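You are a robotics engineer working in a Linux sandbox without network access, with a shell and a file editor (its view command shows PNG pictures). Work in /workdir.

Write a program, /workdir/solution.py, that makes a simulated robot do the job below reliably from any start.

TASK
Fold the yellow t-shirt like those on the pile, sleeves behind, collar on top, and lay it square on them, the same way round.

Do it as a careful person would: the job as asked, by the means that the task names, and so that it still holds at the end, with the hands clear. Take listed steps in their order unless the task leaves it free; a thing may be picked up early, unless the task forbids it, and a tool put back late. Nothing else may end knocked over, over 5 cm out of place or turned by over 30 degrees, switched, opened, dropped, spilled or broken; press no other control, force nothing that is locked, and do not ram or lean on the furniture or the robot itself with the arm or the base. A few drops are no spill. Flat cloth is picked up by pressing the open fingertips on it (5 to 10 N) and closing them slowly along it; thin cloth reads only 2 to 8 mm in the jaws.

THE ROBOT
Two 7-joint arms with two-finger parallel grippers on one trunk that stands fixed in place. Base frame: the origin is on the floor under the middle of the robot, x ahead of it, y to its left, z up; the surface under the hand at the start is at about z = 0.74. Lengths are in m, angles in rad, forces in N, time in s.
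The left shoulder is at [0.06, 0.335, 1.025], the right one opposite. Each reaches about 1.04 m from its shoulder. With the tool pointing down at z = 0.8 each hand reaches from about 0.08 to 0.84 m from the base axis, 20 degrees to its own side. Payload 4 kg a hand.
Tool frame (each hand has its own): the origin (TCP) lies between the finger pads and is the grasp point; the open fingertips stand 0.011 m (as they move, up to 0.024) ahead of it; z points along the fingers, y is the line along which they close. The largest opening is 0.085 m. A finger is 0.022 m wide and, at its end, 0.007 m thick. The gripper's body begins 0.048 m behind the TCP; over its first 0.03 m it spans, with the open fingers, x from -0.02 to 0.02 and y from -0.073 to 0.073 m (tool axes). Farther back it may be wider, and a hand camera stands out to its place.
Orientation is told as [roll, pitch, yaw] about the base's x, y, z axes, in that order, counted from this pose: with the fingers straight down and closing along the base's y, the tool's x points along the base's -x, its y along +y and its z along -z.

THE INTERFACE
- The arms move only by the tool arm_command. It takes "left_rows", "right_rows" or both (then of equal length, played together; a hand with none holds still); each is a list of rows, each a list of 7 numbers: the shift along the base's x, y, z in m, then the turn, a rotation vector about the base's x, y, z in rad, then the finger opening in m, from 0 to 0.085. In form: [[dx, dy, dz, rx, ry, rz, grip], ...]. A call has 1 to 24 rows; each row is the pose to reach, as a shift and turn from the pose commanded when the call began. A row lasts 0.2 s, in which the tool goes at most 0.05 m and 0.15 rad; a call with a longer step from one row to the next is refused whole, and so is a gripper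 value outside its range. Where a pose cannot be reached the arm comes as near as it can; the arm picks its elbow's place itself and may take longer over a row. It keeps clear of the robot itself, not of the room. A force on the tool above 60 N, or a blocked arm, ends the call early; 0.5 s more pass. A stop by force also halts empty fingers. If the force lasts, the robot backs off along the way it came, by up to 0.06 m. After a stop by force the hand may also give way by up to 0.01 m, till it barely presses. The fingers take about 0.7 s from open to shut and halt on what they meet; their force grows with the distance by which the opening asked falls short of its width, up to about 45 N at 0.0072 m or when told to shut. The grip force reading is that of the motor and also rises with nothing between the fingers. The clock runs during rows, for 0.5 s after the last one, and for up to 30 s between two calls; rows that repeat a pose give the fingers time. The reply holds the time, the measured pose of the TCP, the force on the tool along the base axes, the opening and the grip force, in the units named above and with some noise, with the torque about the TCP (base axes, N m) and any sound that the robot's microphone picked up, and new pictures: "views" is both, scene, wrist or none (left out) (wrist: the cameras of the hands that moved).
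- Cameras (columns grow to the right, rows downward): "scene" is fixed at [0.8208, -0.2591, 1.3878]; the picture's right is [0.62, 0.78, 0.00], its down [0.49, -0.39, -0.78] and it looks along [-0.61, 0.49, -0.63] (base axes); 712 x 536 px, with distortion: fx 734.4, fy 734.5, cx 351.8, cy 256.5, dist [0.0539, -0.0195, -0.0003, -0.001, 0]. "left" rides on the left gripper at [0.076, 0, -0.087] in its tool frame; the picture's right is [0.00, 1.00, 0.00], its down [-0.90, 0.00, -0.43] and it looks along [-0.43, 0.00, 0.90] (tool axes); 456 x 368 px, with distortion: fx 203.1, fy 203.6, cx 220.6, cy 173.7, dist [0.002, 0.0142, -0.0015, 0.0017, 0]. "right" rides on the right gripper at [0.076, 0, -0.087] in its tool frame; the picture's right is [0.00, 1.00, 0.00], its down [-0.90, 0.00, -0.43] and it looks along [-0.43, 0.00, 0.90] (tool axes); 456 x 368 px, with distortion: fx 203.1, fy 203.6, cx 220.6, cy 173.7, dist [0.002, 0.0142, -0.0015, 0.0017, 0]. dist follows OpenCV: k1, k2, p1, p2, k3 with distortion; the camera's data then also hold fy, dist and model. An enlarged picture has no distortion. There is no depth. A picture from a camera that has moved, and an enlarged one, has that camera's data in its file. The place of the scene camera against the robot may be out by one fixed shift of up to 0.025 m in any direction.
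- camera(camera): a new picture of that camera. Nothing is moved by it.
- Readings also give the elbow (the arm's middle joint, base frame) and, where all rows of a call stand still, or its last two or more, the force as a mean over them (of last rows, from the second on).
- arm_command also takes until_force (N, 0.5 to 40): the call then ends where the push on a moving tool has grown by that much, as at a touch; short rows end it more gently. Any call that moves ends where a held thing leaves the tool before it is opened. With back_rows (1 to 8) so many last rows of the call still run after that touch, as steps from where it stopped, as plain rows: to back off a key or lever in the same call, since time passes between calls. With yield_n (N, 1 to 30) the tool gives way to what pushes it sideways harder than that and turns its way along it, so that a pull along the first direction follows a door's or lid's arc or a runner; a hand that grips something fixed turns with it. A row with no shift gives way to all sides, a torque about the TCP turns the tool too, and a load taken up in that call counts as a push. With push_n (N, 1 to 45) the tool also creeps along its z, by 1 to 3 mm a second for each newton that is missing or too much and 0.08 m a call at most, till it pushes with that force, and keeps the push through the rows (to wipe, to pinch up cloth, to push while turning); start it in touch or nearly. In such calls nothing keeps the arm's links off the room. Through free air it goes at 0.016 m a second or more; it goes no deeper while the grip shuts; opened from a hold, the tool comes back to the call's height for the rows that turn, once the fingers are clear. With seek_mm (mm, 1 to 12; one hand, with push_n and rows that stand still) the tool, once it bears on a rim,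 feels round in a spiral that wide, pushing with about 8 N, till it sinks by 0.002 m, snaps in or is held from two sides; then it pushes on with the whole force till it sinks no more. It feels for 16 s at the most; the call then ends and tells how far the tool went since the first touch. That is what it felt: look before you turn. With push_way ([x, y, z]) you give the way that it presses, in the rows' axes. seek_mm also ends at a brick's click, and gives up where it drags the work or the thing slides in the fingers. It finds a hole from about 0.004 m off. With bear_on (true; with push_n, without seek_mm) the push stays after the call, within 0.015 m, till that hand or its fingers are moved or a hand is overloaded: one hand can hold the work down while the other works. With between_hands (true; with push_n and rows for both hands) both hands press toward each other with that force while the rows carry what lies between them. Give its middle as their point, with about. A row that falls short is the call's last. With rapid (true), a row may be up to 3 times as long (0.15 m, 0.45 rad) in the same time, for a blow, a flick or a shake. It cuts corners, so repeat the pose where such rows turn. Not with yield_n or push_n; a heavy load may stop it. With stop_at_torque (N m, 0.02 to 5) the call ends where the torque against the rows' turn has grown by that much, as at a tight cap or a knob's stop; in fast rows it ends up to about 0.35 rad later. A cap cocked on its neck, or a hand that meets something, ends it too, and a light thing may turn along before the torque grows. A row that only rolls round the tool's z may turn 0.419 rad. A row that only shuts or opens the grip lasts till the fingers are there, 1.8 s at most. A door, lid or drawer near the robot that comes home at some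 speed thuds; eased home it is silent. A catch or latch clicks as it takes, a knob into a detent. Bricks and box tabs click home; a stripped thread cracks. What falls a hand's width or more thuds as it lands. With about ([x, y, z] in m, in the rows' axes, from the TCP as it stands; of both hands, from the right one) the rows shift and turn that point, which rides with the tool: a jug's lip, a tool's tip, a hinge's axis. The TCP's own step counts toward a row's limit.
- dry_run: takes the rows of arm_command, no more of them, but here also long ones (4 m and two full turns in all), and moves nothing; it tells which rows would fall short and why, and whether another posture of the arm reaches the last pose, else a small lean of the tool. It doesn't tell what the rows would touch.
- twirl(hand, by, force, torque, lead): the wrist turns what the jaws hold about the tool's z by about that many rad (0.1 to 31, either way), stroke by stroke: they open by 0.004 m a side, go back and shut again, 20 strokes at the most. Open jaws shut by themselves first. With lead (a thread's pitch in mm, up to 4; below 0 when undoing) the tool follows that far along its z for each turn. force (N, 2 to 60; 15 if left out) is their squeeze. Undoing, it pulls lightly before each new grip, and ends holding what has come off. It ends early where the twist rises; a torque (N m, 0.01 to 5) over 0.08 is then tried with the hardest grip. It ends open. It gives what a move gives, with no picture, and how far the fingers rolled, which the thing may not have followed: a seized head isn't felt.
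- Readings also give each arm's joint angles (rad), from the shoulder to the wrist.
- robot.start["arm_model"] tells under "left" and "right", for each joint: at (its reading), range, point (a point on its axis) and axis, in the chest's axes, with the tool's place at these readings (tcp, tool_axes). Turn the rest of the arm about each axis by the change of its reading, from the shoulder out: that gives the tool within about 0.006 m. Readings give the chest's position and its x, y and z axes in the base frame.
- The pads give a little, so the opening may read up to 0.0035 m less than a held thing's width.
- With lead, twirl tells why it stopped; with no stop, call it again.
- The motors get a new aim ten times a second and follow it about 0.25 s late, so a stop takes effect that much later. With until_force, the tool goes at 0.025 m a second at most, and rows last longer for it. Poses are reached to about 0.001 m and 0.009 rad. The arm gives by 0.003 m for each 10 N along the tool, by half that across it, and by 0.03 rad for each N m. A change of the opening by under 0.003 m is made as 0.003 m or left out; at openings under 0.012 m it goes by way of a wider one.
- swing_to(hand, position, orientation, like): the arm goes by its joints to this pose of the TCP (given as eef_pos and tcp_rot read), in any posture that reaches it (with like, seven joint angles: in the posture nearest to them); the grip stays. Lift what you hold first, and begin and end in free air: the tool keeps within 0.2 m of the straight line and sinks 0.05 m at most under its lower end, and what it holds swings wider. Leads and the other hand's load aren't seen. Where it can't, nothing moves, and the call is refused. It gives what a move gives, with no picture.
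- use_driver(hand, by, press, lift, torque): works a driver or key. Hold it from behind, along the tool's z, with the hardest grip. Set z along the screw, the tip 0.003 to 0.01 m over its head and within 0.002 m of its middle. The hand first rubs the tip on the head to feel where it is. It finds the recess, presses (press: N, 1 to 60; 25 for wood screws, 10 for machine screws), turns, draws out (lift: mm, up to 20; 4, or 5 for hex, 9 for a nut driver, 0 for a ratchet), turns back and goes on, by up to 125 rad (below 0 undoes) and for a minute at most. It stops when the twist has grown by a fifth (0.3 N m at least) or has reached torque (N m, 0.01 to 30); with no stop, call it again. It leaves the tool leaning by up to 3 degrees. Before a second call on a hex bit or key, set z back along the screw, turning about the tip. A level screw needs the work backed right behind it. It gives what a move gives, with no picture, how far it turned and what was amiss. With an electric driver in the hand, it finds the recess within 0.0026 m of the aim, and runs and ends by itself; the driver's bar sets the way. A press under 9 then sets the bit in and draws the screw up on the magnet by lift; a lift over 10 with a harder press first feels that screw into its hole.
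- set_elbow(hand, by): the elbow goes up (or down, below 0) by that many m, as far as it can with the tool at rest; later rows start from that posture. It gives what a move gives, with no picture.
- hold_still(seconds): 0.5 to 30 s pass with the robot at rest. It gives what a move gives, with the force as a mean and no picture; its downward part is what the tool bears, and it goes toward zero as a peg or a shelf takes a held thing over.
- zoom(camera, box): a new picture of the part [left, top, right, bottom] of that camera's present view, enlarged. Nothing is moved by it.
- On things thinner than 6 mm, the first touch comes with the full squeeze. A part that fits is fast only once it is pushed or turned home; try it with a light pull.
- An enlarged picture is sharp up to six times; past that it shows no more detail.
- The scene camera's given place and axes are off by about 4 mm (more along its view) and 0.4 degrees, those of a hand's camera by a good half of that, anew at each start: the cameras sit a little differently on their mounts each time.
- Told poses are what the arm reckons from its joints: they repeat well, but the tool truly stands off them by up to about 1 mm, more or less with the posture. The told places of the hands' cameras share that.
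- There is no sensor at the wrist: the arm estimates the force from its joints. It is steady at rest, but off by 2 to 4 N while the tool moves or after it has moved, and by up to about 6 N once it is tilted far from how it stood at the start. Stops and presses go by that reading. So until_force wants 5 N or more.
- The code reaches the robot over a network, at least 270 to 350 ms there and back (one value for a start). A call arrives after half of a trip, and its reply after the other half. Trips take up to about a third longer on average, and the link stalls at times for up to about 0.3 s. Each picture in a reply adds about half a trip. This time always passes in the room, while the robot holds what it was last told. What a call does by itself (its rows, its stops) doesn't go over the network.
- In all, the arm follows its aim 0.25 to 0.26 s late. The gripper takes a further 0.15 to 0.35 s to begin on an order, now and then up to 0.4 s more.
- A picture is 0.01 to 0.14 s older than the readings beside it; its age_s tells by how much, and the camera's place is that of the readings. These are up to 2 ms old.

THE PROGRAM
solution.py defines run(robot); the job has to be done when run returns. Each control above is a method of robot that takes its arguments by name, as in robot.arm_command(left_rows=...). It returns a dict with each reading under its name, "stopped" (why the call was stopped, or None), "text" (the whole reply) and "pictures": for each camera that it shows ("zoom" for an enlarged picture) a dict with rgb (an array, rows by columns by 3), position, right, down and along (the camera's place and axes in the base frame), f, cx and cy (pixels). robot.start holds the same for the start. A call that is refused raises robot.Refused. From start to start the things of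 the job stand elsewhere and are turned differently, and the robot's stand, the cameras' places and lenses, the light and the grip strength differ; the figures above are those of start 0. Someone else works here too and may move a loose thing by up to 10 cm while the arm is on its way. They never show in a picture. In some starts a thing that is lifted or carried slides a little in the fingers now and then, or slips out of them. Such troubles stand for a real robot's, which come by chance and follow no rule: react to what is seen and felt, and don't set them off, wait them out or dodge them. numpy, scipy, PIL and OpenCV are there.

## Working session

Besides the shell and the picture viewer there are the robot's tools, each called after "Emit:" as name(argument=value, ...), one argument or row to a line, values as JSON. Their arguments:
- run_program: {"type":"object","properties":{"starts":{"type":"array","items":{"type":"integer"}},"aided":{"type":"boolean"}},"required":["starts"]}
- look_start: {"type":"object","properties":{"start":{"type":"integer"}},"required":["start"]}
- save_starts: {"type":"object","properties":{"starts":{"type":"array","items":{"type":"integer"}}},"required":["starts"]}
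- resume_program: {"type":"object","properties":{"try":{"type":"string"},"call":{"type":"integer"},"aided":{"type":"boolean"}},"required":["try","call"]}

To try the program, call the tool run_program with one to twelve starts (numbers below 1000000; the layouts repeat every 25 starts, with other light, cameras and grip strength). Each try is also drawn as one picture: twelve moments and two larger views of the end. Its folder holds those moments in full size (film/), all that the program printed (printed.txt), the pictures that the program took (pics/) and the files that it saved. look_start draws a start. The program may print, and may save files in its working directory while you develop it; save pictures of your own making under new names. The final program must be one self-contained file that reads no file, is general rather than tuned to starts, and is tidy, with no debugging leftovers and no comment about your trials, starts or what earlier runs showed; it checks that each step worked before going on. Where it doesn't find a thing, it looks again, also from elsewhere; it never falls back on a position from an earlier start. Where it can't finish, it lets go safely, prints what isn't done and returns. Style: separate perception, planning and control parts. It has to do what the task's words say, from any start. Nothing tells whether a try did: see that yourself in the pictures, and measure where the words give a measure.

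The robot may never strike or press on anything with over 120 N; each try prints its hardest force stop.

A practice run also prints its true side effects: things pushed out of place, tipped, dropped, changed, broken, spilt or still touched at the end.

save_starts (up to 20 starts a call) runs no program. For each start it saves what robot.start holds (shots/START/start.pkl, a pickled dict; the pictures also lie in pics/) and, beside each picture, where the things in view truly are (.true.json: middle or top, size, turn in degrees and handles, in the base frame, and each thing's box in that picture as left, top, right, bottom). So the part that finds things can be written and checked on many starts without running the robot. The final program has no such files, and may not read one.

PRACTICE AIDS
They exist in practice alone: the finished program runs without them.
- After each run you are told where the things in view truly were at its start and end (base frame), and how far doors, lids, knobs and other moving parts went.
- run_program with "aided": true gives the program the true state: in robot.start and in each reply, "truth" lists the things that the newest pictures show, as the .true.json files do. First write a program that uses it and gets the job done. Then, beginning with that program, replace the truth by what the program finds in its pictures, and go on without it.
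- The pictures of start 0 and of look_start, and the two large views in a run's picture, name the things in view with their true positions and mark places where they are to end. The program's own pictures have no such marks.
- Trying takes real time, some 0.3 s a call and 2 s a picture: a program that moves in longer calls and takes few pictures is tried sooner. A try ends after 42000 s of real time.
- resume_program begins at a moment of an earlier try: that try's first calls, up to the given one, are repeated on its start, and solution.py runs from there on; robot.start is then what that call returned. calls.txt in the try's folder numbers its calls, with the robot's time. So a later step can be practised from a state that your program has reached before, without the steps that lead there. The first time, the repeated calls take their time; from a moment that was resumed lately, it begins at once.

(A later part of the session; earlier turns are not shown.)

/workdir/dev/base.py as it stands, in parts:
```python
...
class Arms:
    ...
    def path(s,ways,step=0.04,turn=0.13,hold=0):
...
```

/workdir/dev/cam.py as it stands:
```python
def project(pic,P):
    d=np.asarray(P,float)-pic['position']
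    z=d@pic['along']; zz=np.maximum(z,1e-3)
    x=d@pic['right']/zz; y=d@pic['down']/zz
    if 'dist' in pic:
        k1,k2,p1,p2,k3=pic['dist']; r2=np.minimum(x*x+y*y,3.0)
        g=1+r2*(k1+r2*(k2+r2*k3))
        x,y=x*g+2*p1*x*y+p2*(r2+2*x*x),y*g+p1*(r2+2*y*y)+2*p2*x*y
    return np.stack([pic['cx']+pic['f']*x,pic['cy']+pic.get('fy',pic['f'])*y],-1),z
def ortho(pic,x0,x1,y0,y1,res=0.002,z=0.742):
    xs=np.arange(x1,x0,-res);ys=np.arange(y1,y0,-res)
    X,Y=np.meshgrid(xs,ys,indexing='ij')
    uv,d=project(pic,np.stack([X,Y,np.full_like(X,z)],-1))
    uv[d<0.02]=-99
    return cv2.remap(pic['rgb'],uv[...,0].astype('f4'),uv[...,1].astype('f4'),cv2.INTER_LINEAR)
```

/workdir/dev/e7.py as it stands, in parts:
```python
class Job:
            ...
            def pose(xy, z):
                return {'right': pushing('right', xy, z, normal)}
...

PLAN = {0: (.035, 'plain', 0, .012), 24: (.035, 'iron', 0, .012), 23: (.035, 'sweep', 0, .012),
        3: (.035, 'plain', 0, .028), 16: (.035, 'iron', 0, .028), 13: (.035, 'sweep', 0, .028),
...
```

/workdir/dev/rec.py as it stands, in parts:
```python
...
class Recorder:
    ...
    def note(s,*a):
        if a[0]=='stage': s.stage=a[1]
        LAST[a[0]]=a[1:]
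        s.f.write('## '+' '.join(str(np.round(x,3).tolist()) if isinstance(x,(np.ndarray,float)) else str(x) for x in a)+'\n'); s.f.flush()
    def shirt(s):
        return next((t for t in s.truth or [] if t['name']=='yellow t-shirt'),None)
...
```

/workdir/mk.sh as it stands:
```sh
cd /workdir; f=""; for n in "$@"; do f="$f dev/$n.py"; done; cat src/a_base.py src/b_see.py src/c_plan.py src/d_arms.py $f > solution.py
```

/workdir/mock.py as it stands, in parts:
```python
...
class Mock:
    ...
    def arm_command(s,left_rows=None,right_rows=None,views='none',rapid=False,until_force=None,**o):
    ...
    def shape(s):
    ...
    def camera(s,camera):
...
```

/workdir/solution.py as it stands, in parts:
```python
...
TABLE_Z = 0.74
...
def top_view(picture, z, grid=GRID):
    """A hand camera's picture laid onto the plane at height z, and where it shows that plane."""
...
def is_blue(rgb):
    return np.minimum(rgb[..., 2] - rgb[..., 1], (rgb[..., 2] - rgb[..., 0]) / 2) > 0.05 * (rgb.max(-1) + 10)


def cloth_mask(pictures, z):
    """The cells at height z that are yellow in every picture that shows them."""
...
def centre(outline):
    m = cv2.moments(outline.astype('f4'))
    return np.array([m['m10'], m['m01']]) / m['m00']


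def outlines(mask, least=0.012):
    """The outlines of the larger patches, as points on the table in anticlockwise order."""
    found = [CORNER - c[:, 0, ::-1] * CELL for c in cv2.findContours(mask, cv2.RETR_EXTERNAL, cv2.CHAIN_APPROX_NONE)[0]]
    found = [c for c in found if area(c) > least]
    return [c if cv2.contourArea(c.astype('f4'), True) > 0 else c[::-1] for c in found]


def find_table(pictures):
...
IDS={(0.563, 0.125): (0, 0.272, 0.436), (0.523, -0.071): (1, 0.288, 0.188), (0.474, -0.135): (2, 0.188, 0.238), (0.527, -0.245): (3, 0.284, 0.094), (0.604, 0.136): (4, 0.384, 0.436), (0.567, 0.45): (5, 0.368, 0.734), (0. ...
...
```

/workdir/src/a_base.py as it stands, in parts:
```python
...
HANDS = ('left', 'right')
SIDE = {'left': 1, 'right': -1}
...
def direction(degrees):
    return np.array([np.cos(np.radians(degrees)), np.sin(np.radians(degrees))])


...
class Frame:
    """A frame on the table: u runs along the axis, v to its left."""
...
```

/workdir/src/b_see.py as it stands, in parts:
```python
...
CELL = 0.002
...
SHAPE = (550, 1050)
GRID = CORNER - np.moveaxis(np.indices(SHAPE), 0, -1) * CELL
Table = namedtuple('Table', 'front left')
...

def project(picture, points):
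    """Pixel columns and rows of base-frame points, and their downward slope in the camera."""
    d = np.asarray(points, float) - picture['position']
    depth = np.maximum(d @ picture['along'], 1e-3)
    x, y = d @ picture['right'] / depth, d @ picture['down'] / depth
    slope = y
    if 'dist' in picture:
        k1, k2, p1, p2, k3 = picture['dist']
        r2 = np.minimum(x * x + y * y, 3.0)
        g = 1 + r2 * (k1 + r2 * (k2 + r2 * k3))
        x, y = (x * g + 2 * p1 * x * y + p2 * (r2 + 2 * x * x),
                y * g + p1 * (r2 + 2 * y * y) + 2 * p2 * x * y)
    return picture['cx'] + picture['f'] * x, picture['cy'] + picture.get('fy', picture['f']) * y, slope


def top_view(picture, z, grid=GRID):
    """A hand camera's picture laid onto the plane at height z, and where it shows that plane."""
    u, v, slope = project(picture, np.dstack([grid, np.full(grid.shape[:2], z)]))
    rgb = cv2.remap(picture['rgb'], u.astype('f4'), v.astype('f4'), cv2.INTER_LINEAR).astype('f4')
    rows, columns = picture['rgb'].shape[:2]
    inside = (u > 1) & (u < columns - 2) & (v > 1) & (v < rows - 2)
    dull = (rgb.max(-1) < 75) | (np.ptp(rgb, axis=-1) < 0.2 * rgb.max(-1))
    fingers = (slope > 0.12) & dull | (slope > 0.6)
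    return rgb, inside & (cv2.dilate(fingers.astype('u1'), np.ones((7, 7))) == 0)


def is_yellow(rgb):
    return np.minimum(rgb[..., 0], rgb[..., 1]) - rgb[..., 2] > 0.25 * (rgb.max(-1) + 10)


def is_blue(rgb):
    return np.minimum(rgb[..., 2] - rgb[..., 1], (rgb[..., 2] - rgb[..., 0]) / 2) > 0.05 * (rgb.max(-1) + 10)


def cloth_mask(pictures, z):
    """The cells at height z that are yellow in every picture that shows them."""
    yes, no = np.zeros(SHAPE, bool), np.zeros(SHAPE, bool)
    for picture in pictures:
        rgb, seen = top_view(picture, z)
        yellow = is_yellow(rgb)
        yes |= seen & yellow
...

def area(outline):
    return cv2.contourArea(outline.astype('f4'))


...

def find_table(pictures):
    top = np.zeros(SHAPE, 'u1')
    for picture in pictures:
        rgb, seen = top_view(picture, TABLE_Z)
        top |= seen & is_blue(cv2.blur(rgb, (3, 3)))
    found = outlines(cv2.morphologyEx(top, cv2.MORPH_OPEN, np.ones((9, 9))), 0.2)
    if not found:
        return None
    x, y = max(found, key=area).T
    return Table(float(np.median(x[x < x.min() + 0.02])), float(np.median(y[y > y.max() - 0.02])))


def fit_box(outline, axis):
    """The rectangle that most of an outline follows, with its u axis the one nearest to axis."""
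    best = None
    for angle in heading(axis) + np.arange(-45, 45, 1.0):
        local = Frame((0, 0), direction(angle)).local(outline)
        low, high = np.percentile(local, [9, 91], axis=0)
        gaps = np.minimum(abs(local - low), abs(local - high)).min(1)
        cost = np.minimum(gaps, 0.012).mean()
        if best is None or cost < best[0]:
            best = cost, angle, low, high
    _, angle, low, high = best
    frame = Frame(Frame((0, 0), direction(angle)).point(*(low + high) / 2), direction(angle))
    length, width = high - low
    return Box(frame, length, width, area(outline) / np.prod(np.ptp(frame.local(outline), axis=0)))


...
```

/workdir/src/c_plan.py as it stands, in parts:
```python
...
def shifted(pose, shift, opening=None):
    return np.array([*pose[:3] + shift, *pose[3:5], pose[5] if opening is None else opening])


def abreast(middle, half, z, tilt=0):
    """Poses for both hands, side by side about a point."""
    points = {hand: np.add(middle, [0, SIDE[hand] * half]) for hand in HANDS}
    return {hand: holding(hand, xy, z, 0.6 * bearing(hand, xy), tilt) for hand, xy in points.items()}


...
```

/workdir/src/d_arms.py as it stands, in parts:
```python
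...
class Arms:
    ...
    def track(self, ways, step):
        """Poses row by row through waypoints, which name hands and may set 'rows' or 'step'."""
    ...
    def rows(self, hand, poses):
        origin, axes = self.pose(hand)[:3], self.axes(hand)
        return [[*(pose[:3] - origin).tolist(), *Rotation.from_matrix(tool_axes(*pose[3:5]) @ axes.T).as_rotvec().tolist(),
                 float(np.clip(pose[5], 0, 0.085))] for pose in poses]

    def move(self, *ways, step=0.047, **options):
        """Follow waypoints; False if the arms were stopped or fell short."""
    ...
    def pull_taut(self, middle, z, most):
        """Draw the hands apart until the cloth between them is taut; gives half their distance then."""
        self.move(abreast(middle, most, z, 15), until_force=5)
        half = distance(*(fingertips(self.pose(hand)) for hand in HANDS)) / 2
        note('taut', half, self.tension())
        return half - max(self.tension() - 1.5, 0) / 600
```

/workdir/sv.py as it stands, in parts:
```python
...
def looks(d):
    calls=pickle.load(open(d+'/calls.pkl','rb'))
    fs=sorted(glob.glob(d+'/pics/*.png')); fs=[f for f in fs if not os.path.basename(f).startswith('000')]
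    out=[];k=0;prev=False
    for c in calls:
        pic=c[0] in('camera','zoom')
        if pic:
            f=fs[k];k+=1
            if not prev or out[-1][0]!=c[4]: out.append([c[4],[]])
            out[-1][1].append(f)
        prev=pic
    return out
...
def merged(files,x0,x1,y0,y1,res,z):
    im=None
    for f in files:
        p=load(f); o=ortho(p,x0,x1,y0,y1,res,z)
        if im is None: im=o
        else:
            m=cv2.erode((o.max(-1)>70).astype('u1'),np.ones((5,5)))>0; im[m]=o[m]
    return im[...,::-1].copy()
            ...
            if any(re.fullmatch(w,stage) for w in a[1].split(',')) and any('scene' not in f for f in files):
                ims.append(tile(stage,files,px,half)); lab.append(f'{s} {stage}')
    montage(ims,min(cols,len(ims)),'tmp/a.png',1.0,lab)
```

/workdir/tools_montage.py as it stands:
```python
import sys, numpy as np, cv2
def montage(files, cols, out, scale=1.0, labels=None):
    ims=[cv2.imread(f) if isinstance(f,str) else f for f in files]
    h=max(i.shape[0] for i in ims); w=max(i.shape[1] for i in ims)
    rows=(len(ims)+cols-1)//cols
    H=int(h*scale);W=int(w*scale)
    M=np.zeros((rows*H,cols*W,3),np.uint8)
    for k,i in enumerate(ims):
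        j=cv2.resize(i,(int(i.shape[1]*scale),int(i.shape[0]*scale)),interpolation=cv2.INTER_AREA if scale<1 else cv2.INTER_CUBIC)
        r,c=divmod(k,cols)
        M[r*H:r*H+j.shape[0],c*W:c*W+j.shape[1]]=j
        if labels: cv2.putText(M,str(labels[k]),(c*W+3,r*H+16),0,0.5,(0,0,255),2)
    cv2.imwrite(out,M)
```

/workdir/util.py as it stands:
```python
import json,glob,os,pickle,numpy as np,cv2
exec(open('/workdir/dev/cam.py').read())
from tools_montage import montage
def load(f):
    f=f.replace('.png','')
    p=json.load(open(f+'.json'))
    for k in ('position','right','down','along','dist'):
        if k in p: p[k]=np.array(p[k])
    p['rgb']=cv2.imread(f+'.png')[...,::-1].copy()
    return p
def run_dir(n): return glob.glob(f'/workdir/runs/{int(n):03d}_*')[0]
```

```bash
cd /workdir; python - <<'E'
s=open('dev/e7.py').read()
open('dev/job.py','w').write(s[:s.index('PLAN = {')])
E
cat > dev/lab.py <<'E'

def lab(robot, shut=()):
    J = Job(robot)
    J.table = Table(0.285, 0.44); J.pile = Frame((0.507, -0.403), direction(20)); J.y = 0.017; J.hem_x = 0.84; J.near_x = 0.36; J.where = np.array([0.6, 0.017])
    for hand in shut: J.arms.opening[hand] = 0.0
    return J, J.arms

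def tell(robot, label, camera='scene'):
    note('stage', label)
    robot.truth = None
    robot.camera(camera=camera)
    t = robot.shirt()
    if not t: print(label, 'unseen'); return
    print(label, 'neck', t['neck'], 'sleeves', *(np.round((np.array(c) - t['neck']) * 100).astype(int).tolist() for c in t['own_corners'][2:]), 'top', t['top_z'])
E
cat > dev/x1.py <<'E'

def run(robot):
    J, A = lab(robot, HANDS); y = J.y
    A.move({h: shifted(A.pose(h), [0, -0.015 * SIDE[h], 0.06]) for h in HANDS}, abreast([0.62, y], 0.13, 1.05, 10))
    tell(robot, 'half up', 'left')
    A.move(abreast([0.66, y], 0.135, 1.27, 15))
    half = A.pull_taut([0.66, y], 1.27, 0.19)
    tell(robot, 'up', 'left')
    A.move(abreast([0.33, y], half, 1.26, 15))
    tell(robot, 'back', 'left')
    A.move(abreast([0.40, y], half, 1.17, 12))
    tell(robot, 'touch', 'left')
    A.move(abreast([0.47, y], half, 1.10, 6))
    tell(robot, 'down', 'left')
    A.move(abreast([0.58, y], half, 1.16, 6))
    tell(robot, 'bounce', 'left')
    A.move(abreast([0.70, y], half, 1.06, 6))
    tell(robot, 'down2', 'left')
    A.move(abreast([0.50, y], half, 1.27, 15), abreast([0.33, y], half, 1.27, 15), {**abreast([0.33, y], half, 1.27, 15), 'rows': 3})
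    tell(robot, 'up2', 'left')
    tr = A.track([abreast([0.36, y], half, 1.26, 15), abreast([0.48, y], half, 1.17, 15), abreast([0.60, y], half, 1.06, 15), abreast([0.70, y], half, 0.95, 15), abreast([0.79, y], half, 0.84, 20), abreast([0.83, y], half, 0.78, 20)], 0.2)
    def fast(h):
        r = np.array([[0] * 7] + A.rows(h, tr[h])); t = np.linspace(0, len(r) - 1, 8)[1:]
        return np.array([np.interp(t, np.arange(len(r)), c) for c in r.T]).T.tolist()
    A.state = robot.arm_command(left_rows=fast('left'), right_rows=fast('right'), rapid=True)
    tell(robot, 'fast')
    tell(robot, 'fast', 'left')
E
sh mk.sh job lab x1 rec
```

```text
(no output)
```

Emit:
resume_program(
  try="011_start100",
  call=30,
  aided=true,
)

```text
start 100: the program ran to its end; ended at 92 s after 20 calls; force stops 0; side effects: work tee is still touched; picture: runs/012_start100/film.png
truly, at the start (base frame, m): yellow t-shirt middle [0.563, 0.125, 0.775], its own corners (two of the hem, then the upper outer ends) [[0.49, 0.157, 0.742], [0.569, 0.148, 0.742], [0.546, 0.025, 0.741], [0.532, 0.213, 0.743]], the middle of its top edge [0.633, 0.045, 0.742], 18% lying open; folded yellow t-shirt middle [0.506, -0.404, 0.771], turned -67.0 degrees; folded yellow t-shirt middle [0.514, -0.395, 0.75], turned -69.0 degrees
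truly, at the end (base frame, m): yellow t-shirt middle [0.601, 0.016, 0.749], its own corners (two of the hem, then the upper outer ends) [[0.847, 0.166, 0.783], [0.843, -0.134, 0.78], [0.511, -0.155, 0.741], [0.516, 0.219, 0.751]], the middle of its top edge [0.383, 0.009, 0.742], 87% lying open; folded yellow t-shirt middle [0.514, -0.395, 0.75], turned -69.0 degrees; folded yellow t-shirt middle [0.506, -0.404, 0.771], turned -67.0 degrees
half up neck [0.544, -0.006, 0.753] sleeves [0, -21, 0] [1, 18, 1] top 1.063
up neck [0.614, 0.018, 0.83] sleeves [6, -19, 6] [-1, 21, 10] top 1.29
back neck [0.262, 0.019, 0.829] sleeves [6, -19, 6] [-1, 20, 10] top 1.279
touch neck [0.369, 0.018, 0.742] sleeves [4, -20, 6] [0, 22, 9] top 1.189
down neck [0.37, 0.02, 0.742] sleeves [8, -21, 0] [3, 21, 3] top 1.117
bounce neck [0.548, 0.019, 0.742] sleeves [5, -20, 5] [1, 22, 9] top 1.177
down2 neck [0.547, 0.02, 0.742] sleeves [7, -21, 0] [5, 21, 3] top 1.079
up2 neck [0.308, 0.02, 0.833] sleeves [2, -20, 7] [-4, 21, 10] top 1.288
fast neck [0.383, 0.009, 0.742] sleeves [13, -16, 0] [13, 21, 1] top 0.801
fast neck [0.383, 0.009, 0.742] sleeves [13, -16, 0] [13, 21, 1] top 0.801
```

```bash
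cd /workdir; ls runs | tail -2; ls runs/012*/pics | grep png | tail -12
```

```text
011_start124
012_start100
042_left.png
046_left.png
049_left.png
051_left.png
053_left.png
056_left.png
058_left.png
061_left.png
063_scene.png
064_left.png
```

```bash
cd /workdir; cat > rv.py <<'E'
"""rv.py run [regex] [cols] [width]: raw pictures of a (resumed) run by stage"""
import sys,re
from util import *
def pics(d):
    calls=pickle.load(open(d+'/calls.pkl','rb'))
    st=[c[4] for c in calls if c[0] in('camera','zoom')]
    fs=[f for f in sorted(glob.glob(d+'/pics/*.png')) if not os.path.basename(f).startswith('000')]
    return list(zip(st,fs[-len(st):]))
if __name__=='__main__':
    a=sys.argv[1:]+[None]*3; w=int(a[3] or 340)
    P=[(s,f) for s,f in pics(run_dir(a[0])) if re.search(a[1] or '',s+' '+os.path.basename(f))]
    montage([cv2.resize(cv2.imread(f),(w,int(w*.807)),interpolation=cv2.INTER_AREA) for s,f in P],min(int(a[2] or 4),len(P)),'tmp/a.png',1.0,[s for s,f in P])
E
python - <<'E'
s=open('/workdir/sv.py').read()
s=s.replace("    out=[];k=0;prev=False","    fs=fs[-sum(c[0] in('camera','zoom') for c in calls):]\n    out=[];k=0;prev=False")
open('/workdir/sv.py','w').write(s)
E
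python rv.py 12 '' 5 300; tail -3 runs/012*/log.txt | cut -c1-80
```

```text
## stage fast
20 [571s None] camera {'camera': 'left'}
   T [[0.847, 0.166, 0.783], [0.843, -0.134, 0.78], [0.511, -0.155, 0.741], [0.5
```

View /workdir/tmp/a.png

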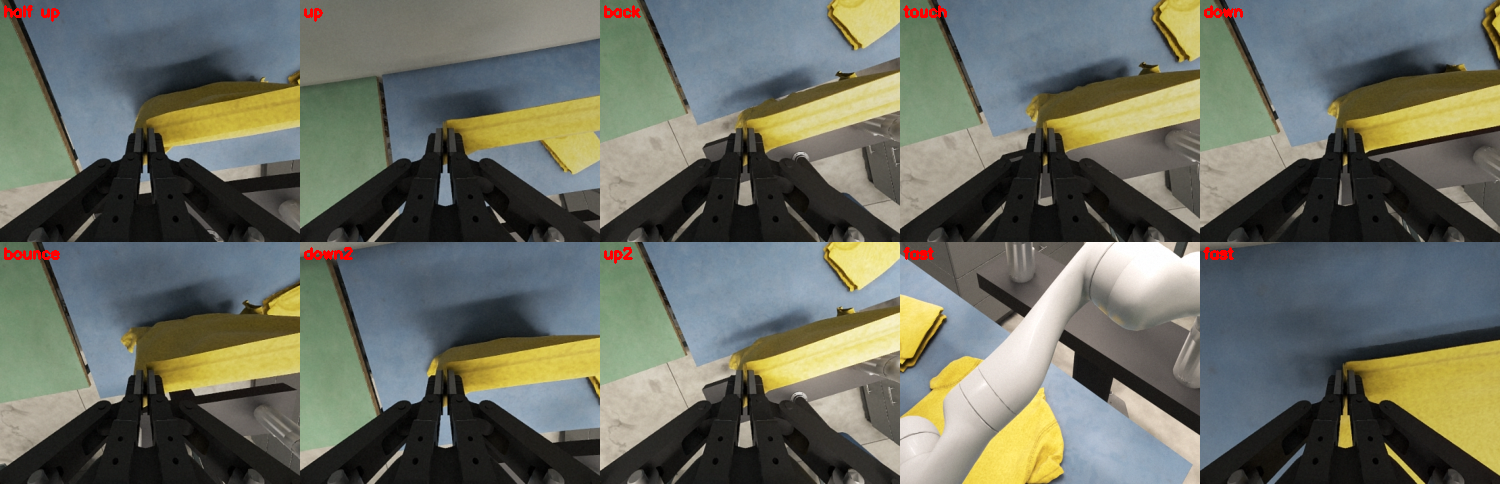

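```bash
cd /workdir; python - <<'E'
from sv import *
import solution as S
ims=[];lab=[]
for s in (100,105,108,121):
    d=f'runs/011_start{s}'; L=looks(d)
    for k,(stage,files) in enumerate(L):
        if stage in('spread','strip','tucked'):
            P=[load(f) for f in files if 'zoom' not in f]
            o=max(S.outlines(S.cloth_mask(P,0.745)),key=S.area); x0=o[:,0].min(); y=S.centre(o)[1]
            fs=[f for f in files if 'zoom' not in f][::-1]+[f for f in files if 'zoom' in f][::-1]
            w=0.26 if stage=='spread' else 0.16
            im=merged(fs,x0-0.01,x0+0.25,y-w,y+w,0.00075,0.75); im=np.clip((im.astype('f4')-110)*1.5+110,0,255).astype('u1')
            ims.append(im); lab.append(f'{s} {stage}')
            if stage=='tucked' and L[k+2][0]=='tucked': ims.pop(); lab.pop()
rows=[];cur=[]
for im,l in zip(ims,lab):
    if 'spread' in l and cur: rows.append(cur); cur=[]
    cv2.putText(im,l,(3,15),0,0.6,(0,0,255),2); cur.append(im)
rows.append(cur); rows=[np.hstack(r) for r in rows]; W=max(r.shape[1] for r in rows)
cv2.imwrite('tmp/a.png',np.vstack([np.pad(r,((0,0),(0,W-r.shape[1]),(0,0))) for r in rows]))
E
grep -h '## taut' runs/011*/log.txt | awk '{printf "%s/%s ",$3,$4}'
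```

```text
0.206/3.699 0.154/4.648 0.216/3.755 0.152/2.913 0.21/3.92 0.153/5.193 0.21/3.703 0.146/2.851 0.212/2.548 0.149/1.409 0.211/0.741 0.15/1.751 0.217/5.198 0.155/4.45 0.214/4.148 0.146/2.999 0.213/3.619 0.147/3.715 0.204/2.593 0.145/1.853 0.206/3.995 0.146/4.751 0.122/-0.517 0.193/1.102 0.156/2.002 
```

View /workdir/tmp/a.png

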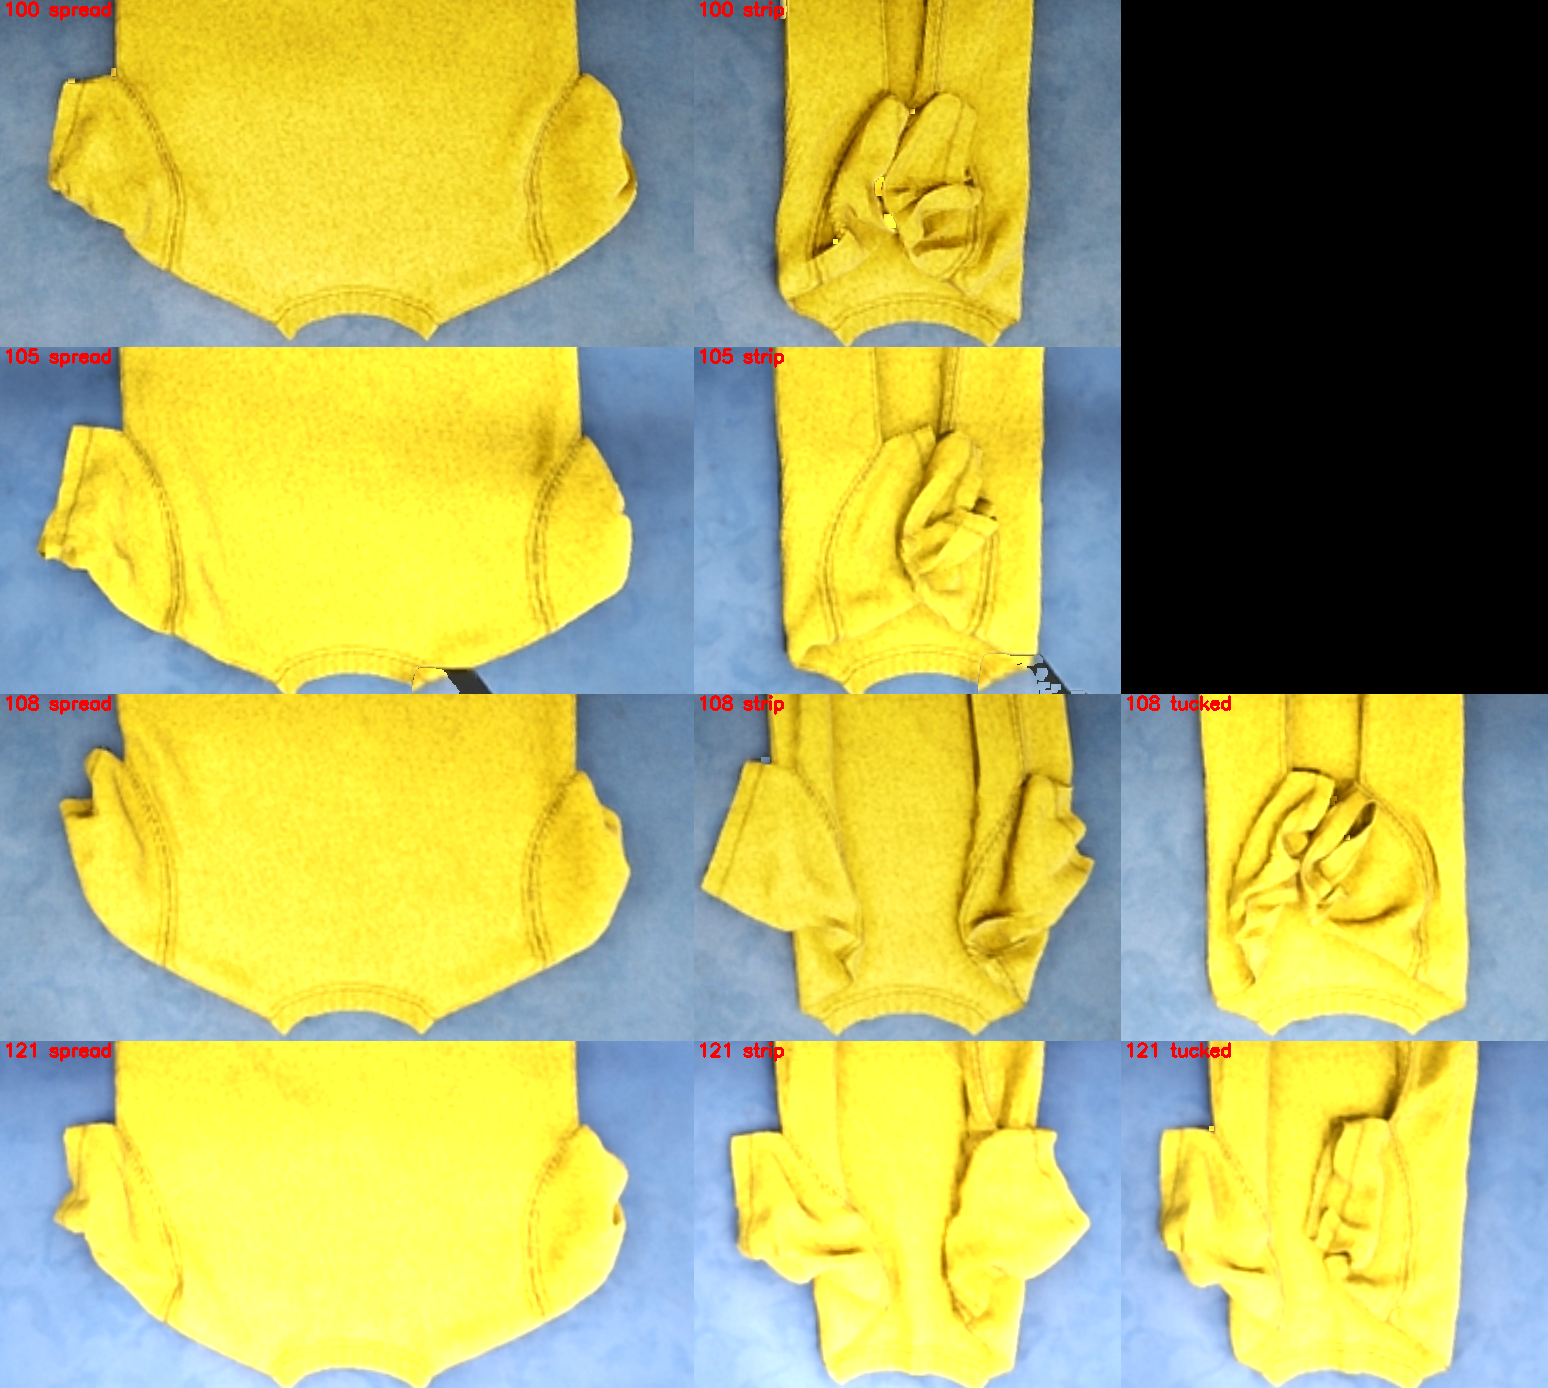

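```bash
cd /workdir; python - <<'E'
from sv import *
import solution as S
for s in (108,118,121,123,110):
    c=pickle.load(open(f'runs/011_start{s}/calls.pkl','rb'))
    print(s,[(st,[x['top_z'] for x in r.get('truth',[]) if x['name']=='yellow t-shirt']) for n,k,r,t,st in c if n=='camera' and k['camera']=='right' and st in('spread','strip','tucked','folded','laid')])
ims=[];lab=[]
for s in (113,100,110,105):
    d=f'runs/011_start{s}'; st,files=looks(d)[0]; P=[load(f) for f in files]
    out=np.zeros(S.SHAPE+(3,),'u1')
    for p in P:
        rgb,seen=S.top_view(p,0.74); b=seen&S.is_blue(cv2.blur(rgb,(3,3))); out[seen]=rgb[seen][:,::-1]*0.6; out[b]=(255,150,100)
    ims.append(cv2.resize(out,None,fx=.6,fy=.6,interpolation=cv2.INTER_AREA)); lab.append(f'{s} {S.find_table(P)}')
montage(ims,2,'tmp/a.png',1.0,lab)
E
```

```text
108 [('spread', [0.775]), ('strip', [0.778]), ('tucked', [0.782]), ('tucked', [0.779]), ('folded', [0.806]), ('laid', [0.827])]
118 [('spread', [0.772]), ('strip', [0.776]), ('tucked', [0.777]), ('folded', [0.795]), ('laid', [0.828])]
121 [('spread', [0.773]), ('strip', [0.782]), ('tucked', [0.781]), ('folded', [0.792]), ('laid', [0.815])]
123 [('spread', [0.773]), ('strip', [0.784]), ('folded', [0.796]), ('laid', [0.834])]
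110 [('spread', [0.774]), ('strip', [0.778]), ('folded', [0.793]), ('laid', [0.832])]
```

View /workdir/tmp/a.png

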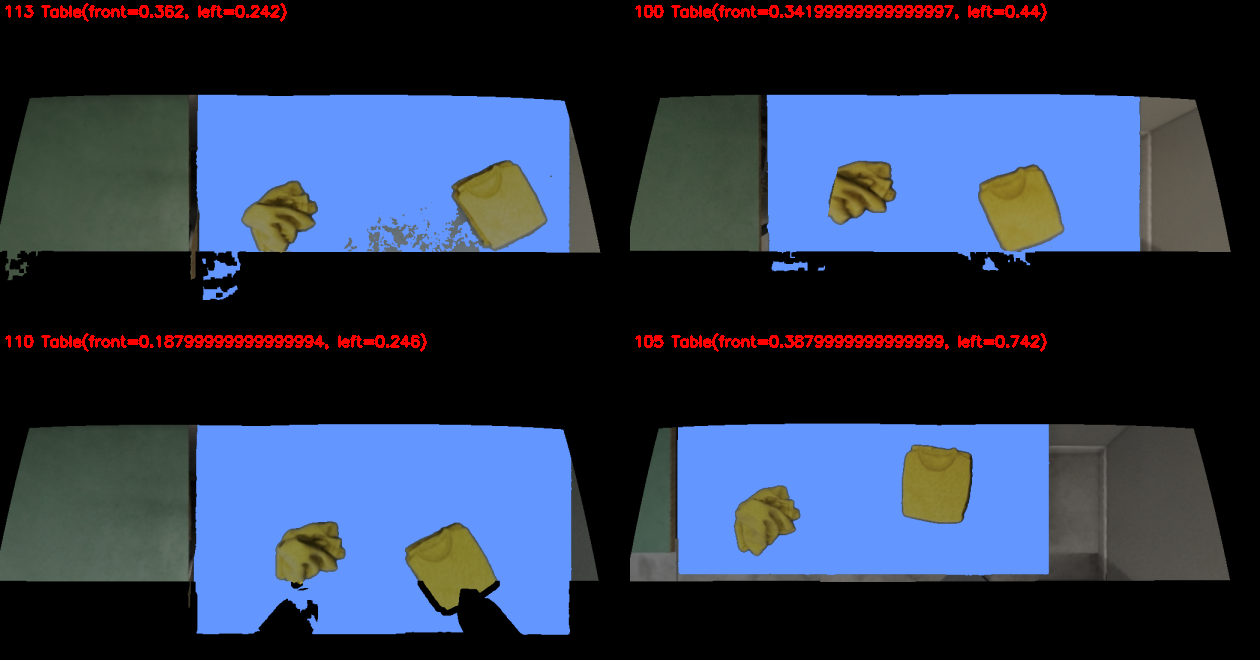

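```bash
cd /workdir; python - <<'E'
p='src/b_see.py'; s=open(p).read()
a=s.index('def project'); b=s.index('def area')
s=s[:a]+'''def project(picture, points):
    """Pixel columns and rows of base-frame points, and whether the gripper may hide them."""
    d = np.asarray(points, float) - picture['position']
    depth = np.maximum(d @ picture['along'], 1e-3)
    x, y = d @ picture['right'] / depth, d @ picture['down'] / depth
    hidden = y > 0.10 + 0.5 * np.maximum(abs(x) - 0.6, 0)
    if 'dist' in picture:
        k1, k2, p1, p2, k3 = picture['dist']
        r2 = np.minimum(x * x + y * y, 3.0)
        g = 1 + r2 * (k1 + r2 * (k2 + r2 * k3))
        x, y = (x * g + 2 * p1 * x * y + p2 * (r2 + 2 * x * x),
                y * g + p1 * (r2 + 2 * y * y) + 2 * p2 * x * y)
    return picture['cx'] + picture['f'] * x, picture['cy'] + picture.get('fy', picture['f']) * y, hidden


def top_view(picture, z, grid=GRID):
    """A hand camera's picture laid onto the plane at height z, and where it surely shows that plane."""
    u, v, hidden = project(picture, np.dstack([grid, np.full(grid.shape[:2], z)]))
    rgb = cv2.remap(picture['rgb'], u.astype('f4'), v.astype('f4'), cv2.INTER_LINEAR).astype('f4')
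    rows, columns = picture['rgb'].shape[:2]
    inside = (u > 1) & (u < columns - 2) & (v > 1) & (v < rows - 2)
    return rgb * inside[..., None], inside & ~hidden


def is_yellow(rgb):
    return np.minimum(rgb[..., 0], rgb[..., 1]) - rgb[..., 2] > 0.25 * (rgb.max(-1) + 25)


def cloth_mask(pictures, z):
    """The cells at height z that are yellow in every picture that shows them."""
    yes, no = np.zeros(SHAPE, bool), np.zeros(SHAPE, bool)
    for picture in pictures:
        rgb, seen = top_view(picture, z)
        yellow = is_yellow(rgb)
        yes |= yellow
        no |= seen & ~yellow
    return cv2.morphologyEx((yes & ~no).astype('u1'), cv2.MORPH_OPEN, np.ones((3, 3)))


'''+s[b:]
a=s.index('def find_table'); b=s.index('def fit_box')
s=s[:a]+'''def find_table(pictures):
    """The front and left edges of the bluish top that surrounds the cloth."""
    top = np.zeros(SHAPE, 'u1')
    for picture in pictures:
        rgb, seen = top_view(picture, TABLE_Z)
        rgb = cv2.blur(rgb, (5, 5)) + 1
        cloth = is_yellow(rgb)
        gap = cv2.distanceTransform((~cloth).astype('u1'), cv2.DIST_L2, 3) * CELL
        around = seen & (gap > 0.02) & (gap < 0.05)
        if not around.any():
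            continue
        blueness = np.log(rgb[..., 2] ** 2 / (rgb[..., 0] * rgb[..., 1]))
        top |= cloth | (blueness > np.median(blueness[around]) - 0.3) & (rgb[..., 2] > 0.55 * np.median(rgb[around][:, 2]))
    found = outlines(cv2.morphologyEx(top, cv2.MORPH_OPEN, np.ones((15, 15))), 0.3)
    if not found:
        return None
    x, y = max(found, key=area).T
    return Table(float(np.percentile(x, 10)), float(np.percentile(y, 95)))


'''+s[b:]
open(p,'w').write(s)
E
sh mk.sh ids e7 rec; cat > tt.py <<'E'
from sv import *
import solution as S
T={v[0]:v[1:] for v in S.IDS.values()}
ims=[];lab=[]
for d in sorted(glob.glob('runs/009*')+glob.glob('runs/01[013-9]*')+glob.glob('runs/0[2-9]*')):
    s=int(d.split('start')[1])
    try: st,files=looks(d)[0]
    except Exception: continue
    if st!='survey': continue
    P=[load(f) for f in files[:2]]; t=S.find_table(P)
    O=S.outlines(S.cloth_mask(P,0.765)); B=sorted(round(S.fit_box(o,(1,0)).fill,2) for o in O)
    print(s,t and (round(t.front,3),round(t.left-T[s%25][1],3)),T[s%25][0],B,end=' | ')
E
python tt.py
```

```text
0 (0.288, 0.006) 0.272 [np.float64(0.75), np.float64(0.9)] | 1 (0.29, 0.004) 0.288 [np.float64(0.77), np.float64(0.91)] | 10 (0.184, 0.006) 0.184 [np.float64(0.74), np.float64(0.88)] | 12 (0.384, -0.0) 0.388 [np.float64(0.74), np.float64(0.91)] | 13 (0.184, 0.0) 0.186 [np.float64(0.78), np.float64(0.9)] | 19 (0.286, 0.0) 0.282 [np.float64(0.77), np.float64(0.91)] | 2 (0.188, 0.002) 0.188 [np.float64(0.75), np.float64(0.87)] | 23 (0.288, 0.002) 0.28 [np.float64(0.81), np.float64(0.91)] | 24 (0.386, 0.002) 0.384 [np.float64(0.8), np.float64(0.92)] | 3 (0.288, -0.006) 0.284 [np.float64(0.77), np.float64(0.91)] | 4 (0.386, 0.01) 0.384 [np.float64(0.76), np.float64(0.91)] | 9 (0.286, 0.004) 0.276 [np.float64(0.75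), np.float64(0.91)] | 12 (0.384, -0.0) 0.388 [np.float64(0.74), np.float64(0.91)] | 13 (0.184, 0.0) 0.186 [np.float64(0.78), np.float64(0.9)] | 16 (0.338, -0.006) 0.336 [np.float64(0.76), np.float64(0.9)] | 3 (0.288, -0.006) 0.284 [np.float64(0.77), np.float64(0.91)] | 6 (0.382, -0.002) 0.386 [np.float64(0.76), np.float64(0.91)] | 9 (0.286, 0.004) 0.276 [np.float64(0.75), np.float64(0.91)] | 100 (0.284, 0.006) 0.272 [np.float64(0.76), np.float64(0.9)] | 103 (0.286, -0.004) 0.284 [np.float64(0.77), np.float64(0.91)] | 105 (0.386, 0.004) 0.368 [np.float64(0.75), np.float64(0.9)] | 106 (0.384, 0.002) 0.386 [np.float64(0.76), np.float64(0.91)] | 108 (0.182, 0.006) 0.18 [np.float64(0.72), np.float64(0.9)] | 110 (0.184, 0.01) 0.184 [np.float64(0.74), np.float64(0.88)] | 113 (0.188, 0.0) 0.186 [np.float64(0.76), np.float64(0.9)] | 116 (0.334, -0.002) 0.336 [np.float64(0.75), np.float64(0.9)] | 118 (0.334, 0.008) 0.334 [np.float64(0.75), np.float64(0.91)] | 121 (0.232, -0.004) 0.234 [np.float64(0.77), np.float64(0.82)] | 123 (0.284, -0.0) 0.28 [np.float64(0.79), np.float64(0.91)] | 124 (0.388, -0.0) 0.384 [np.float64(0.77), np.float64(0.92)] | 
```

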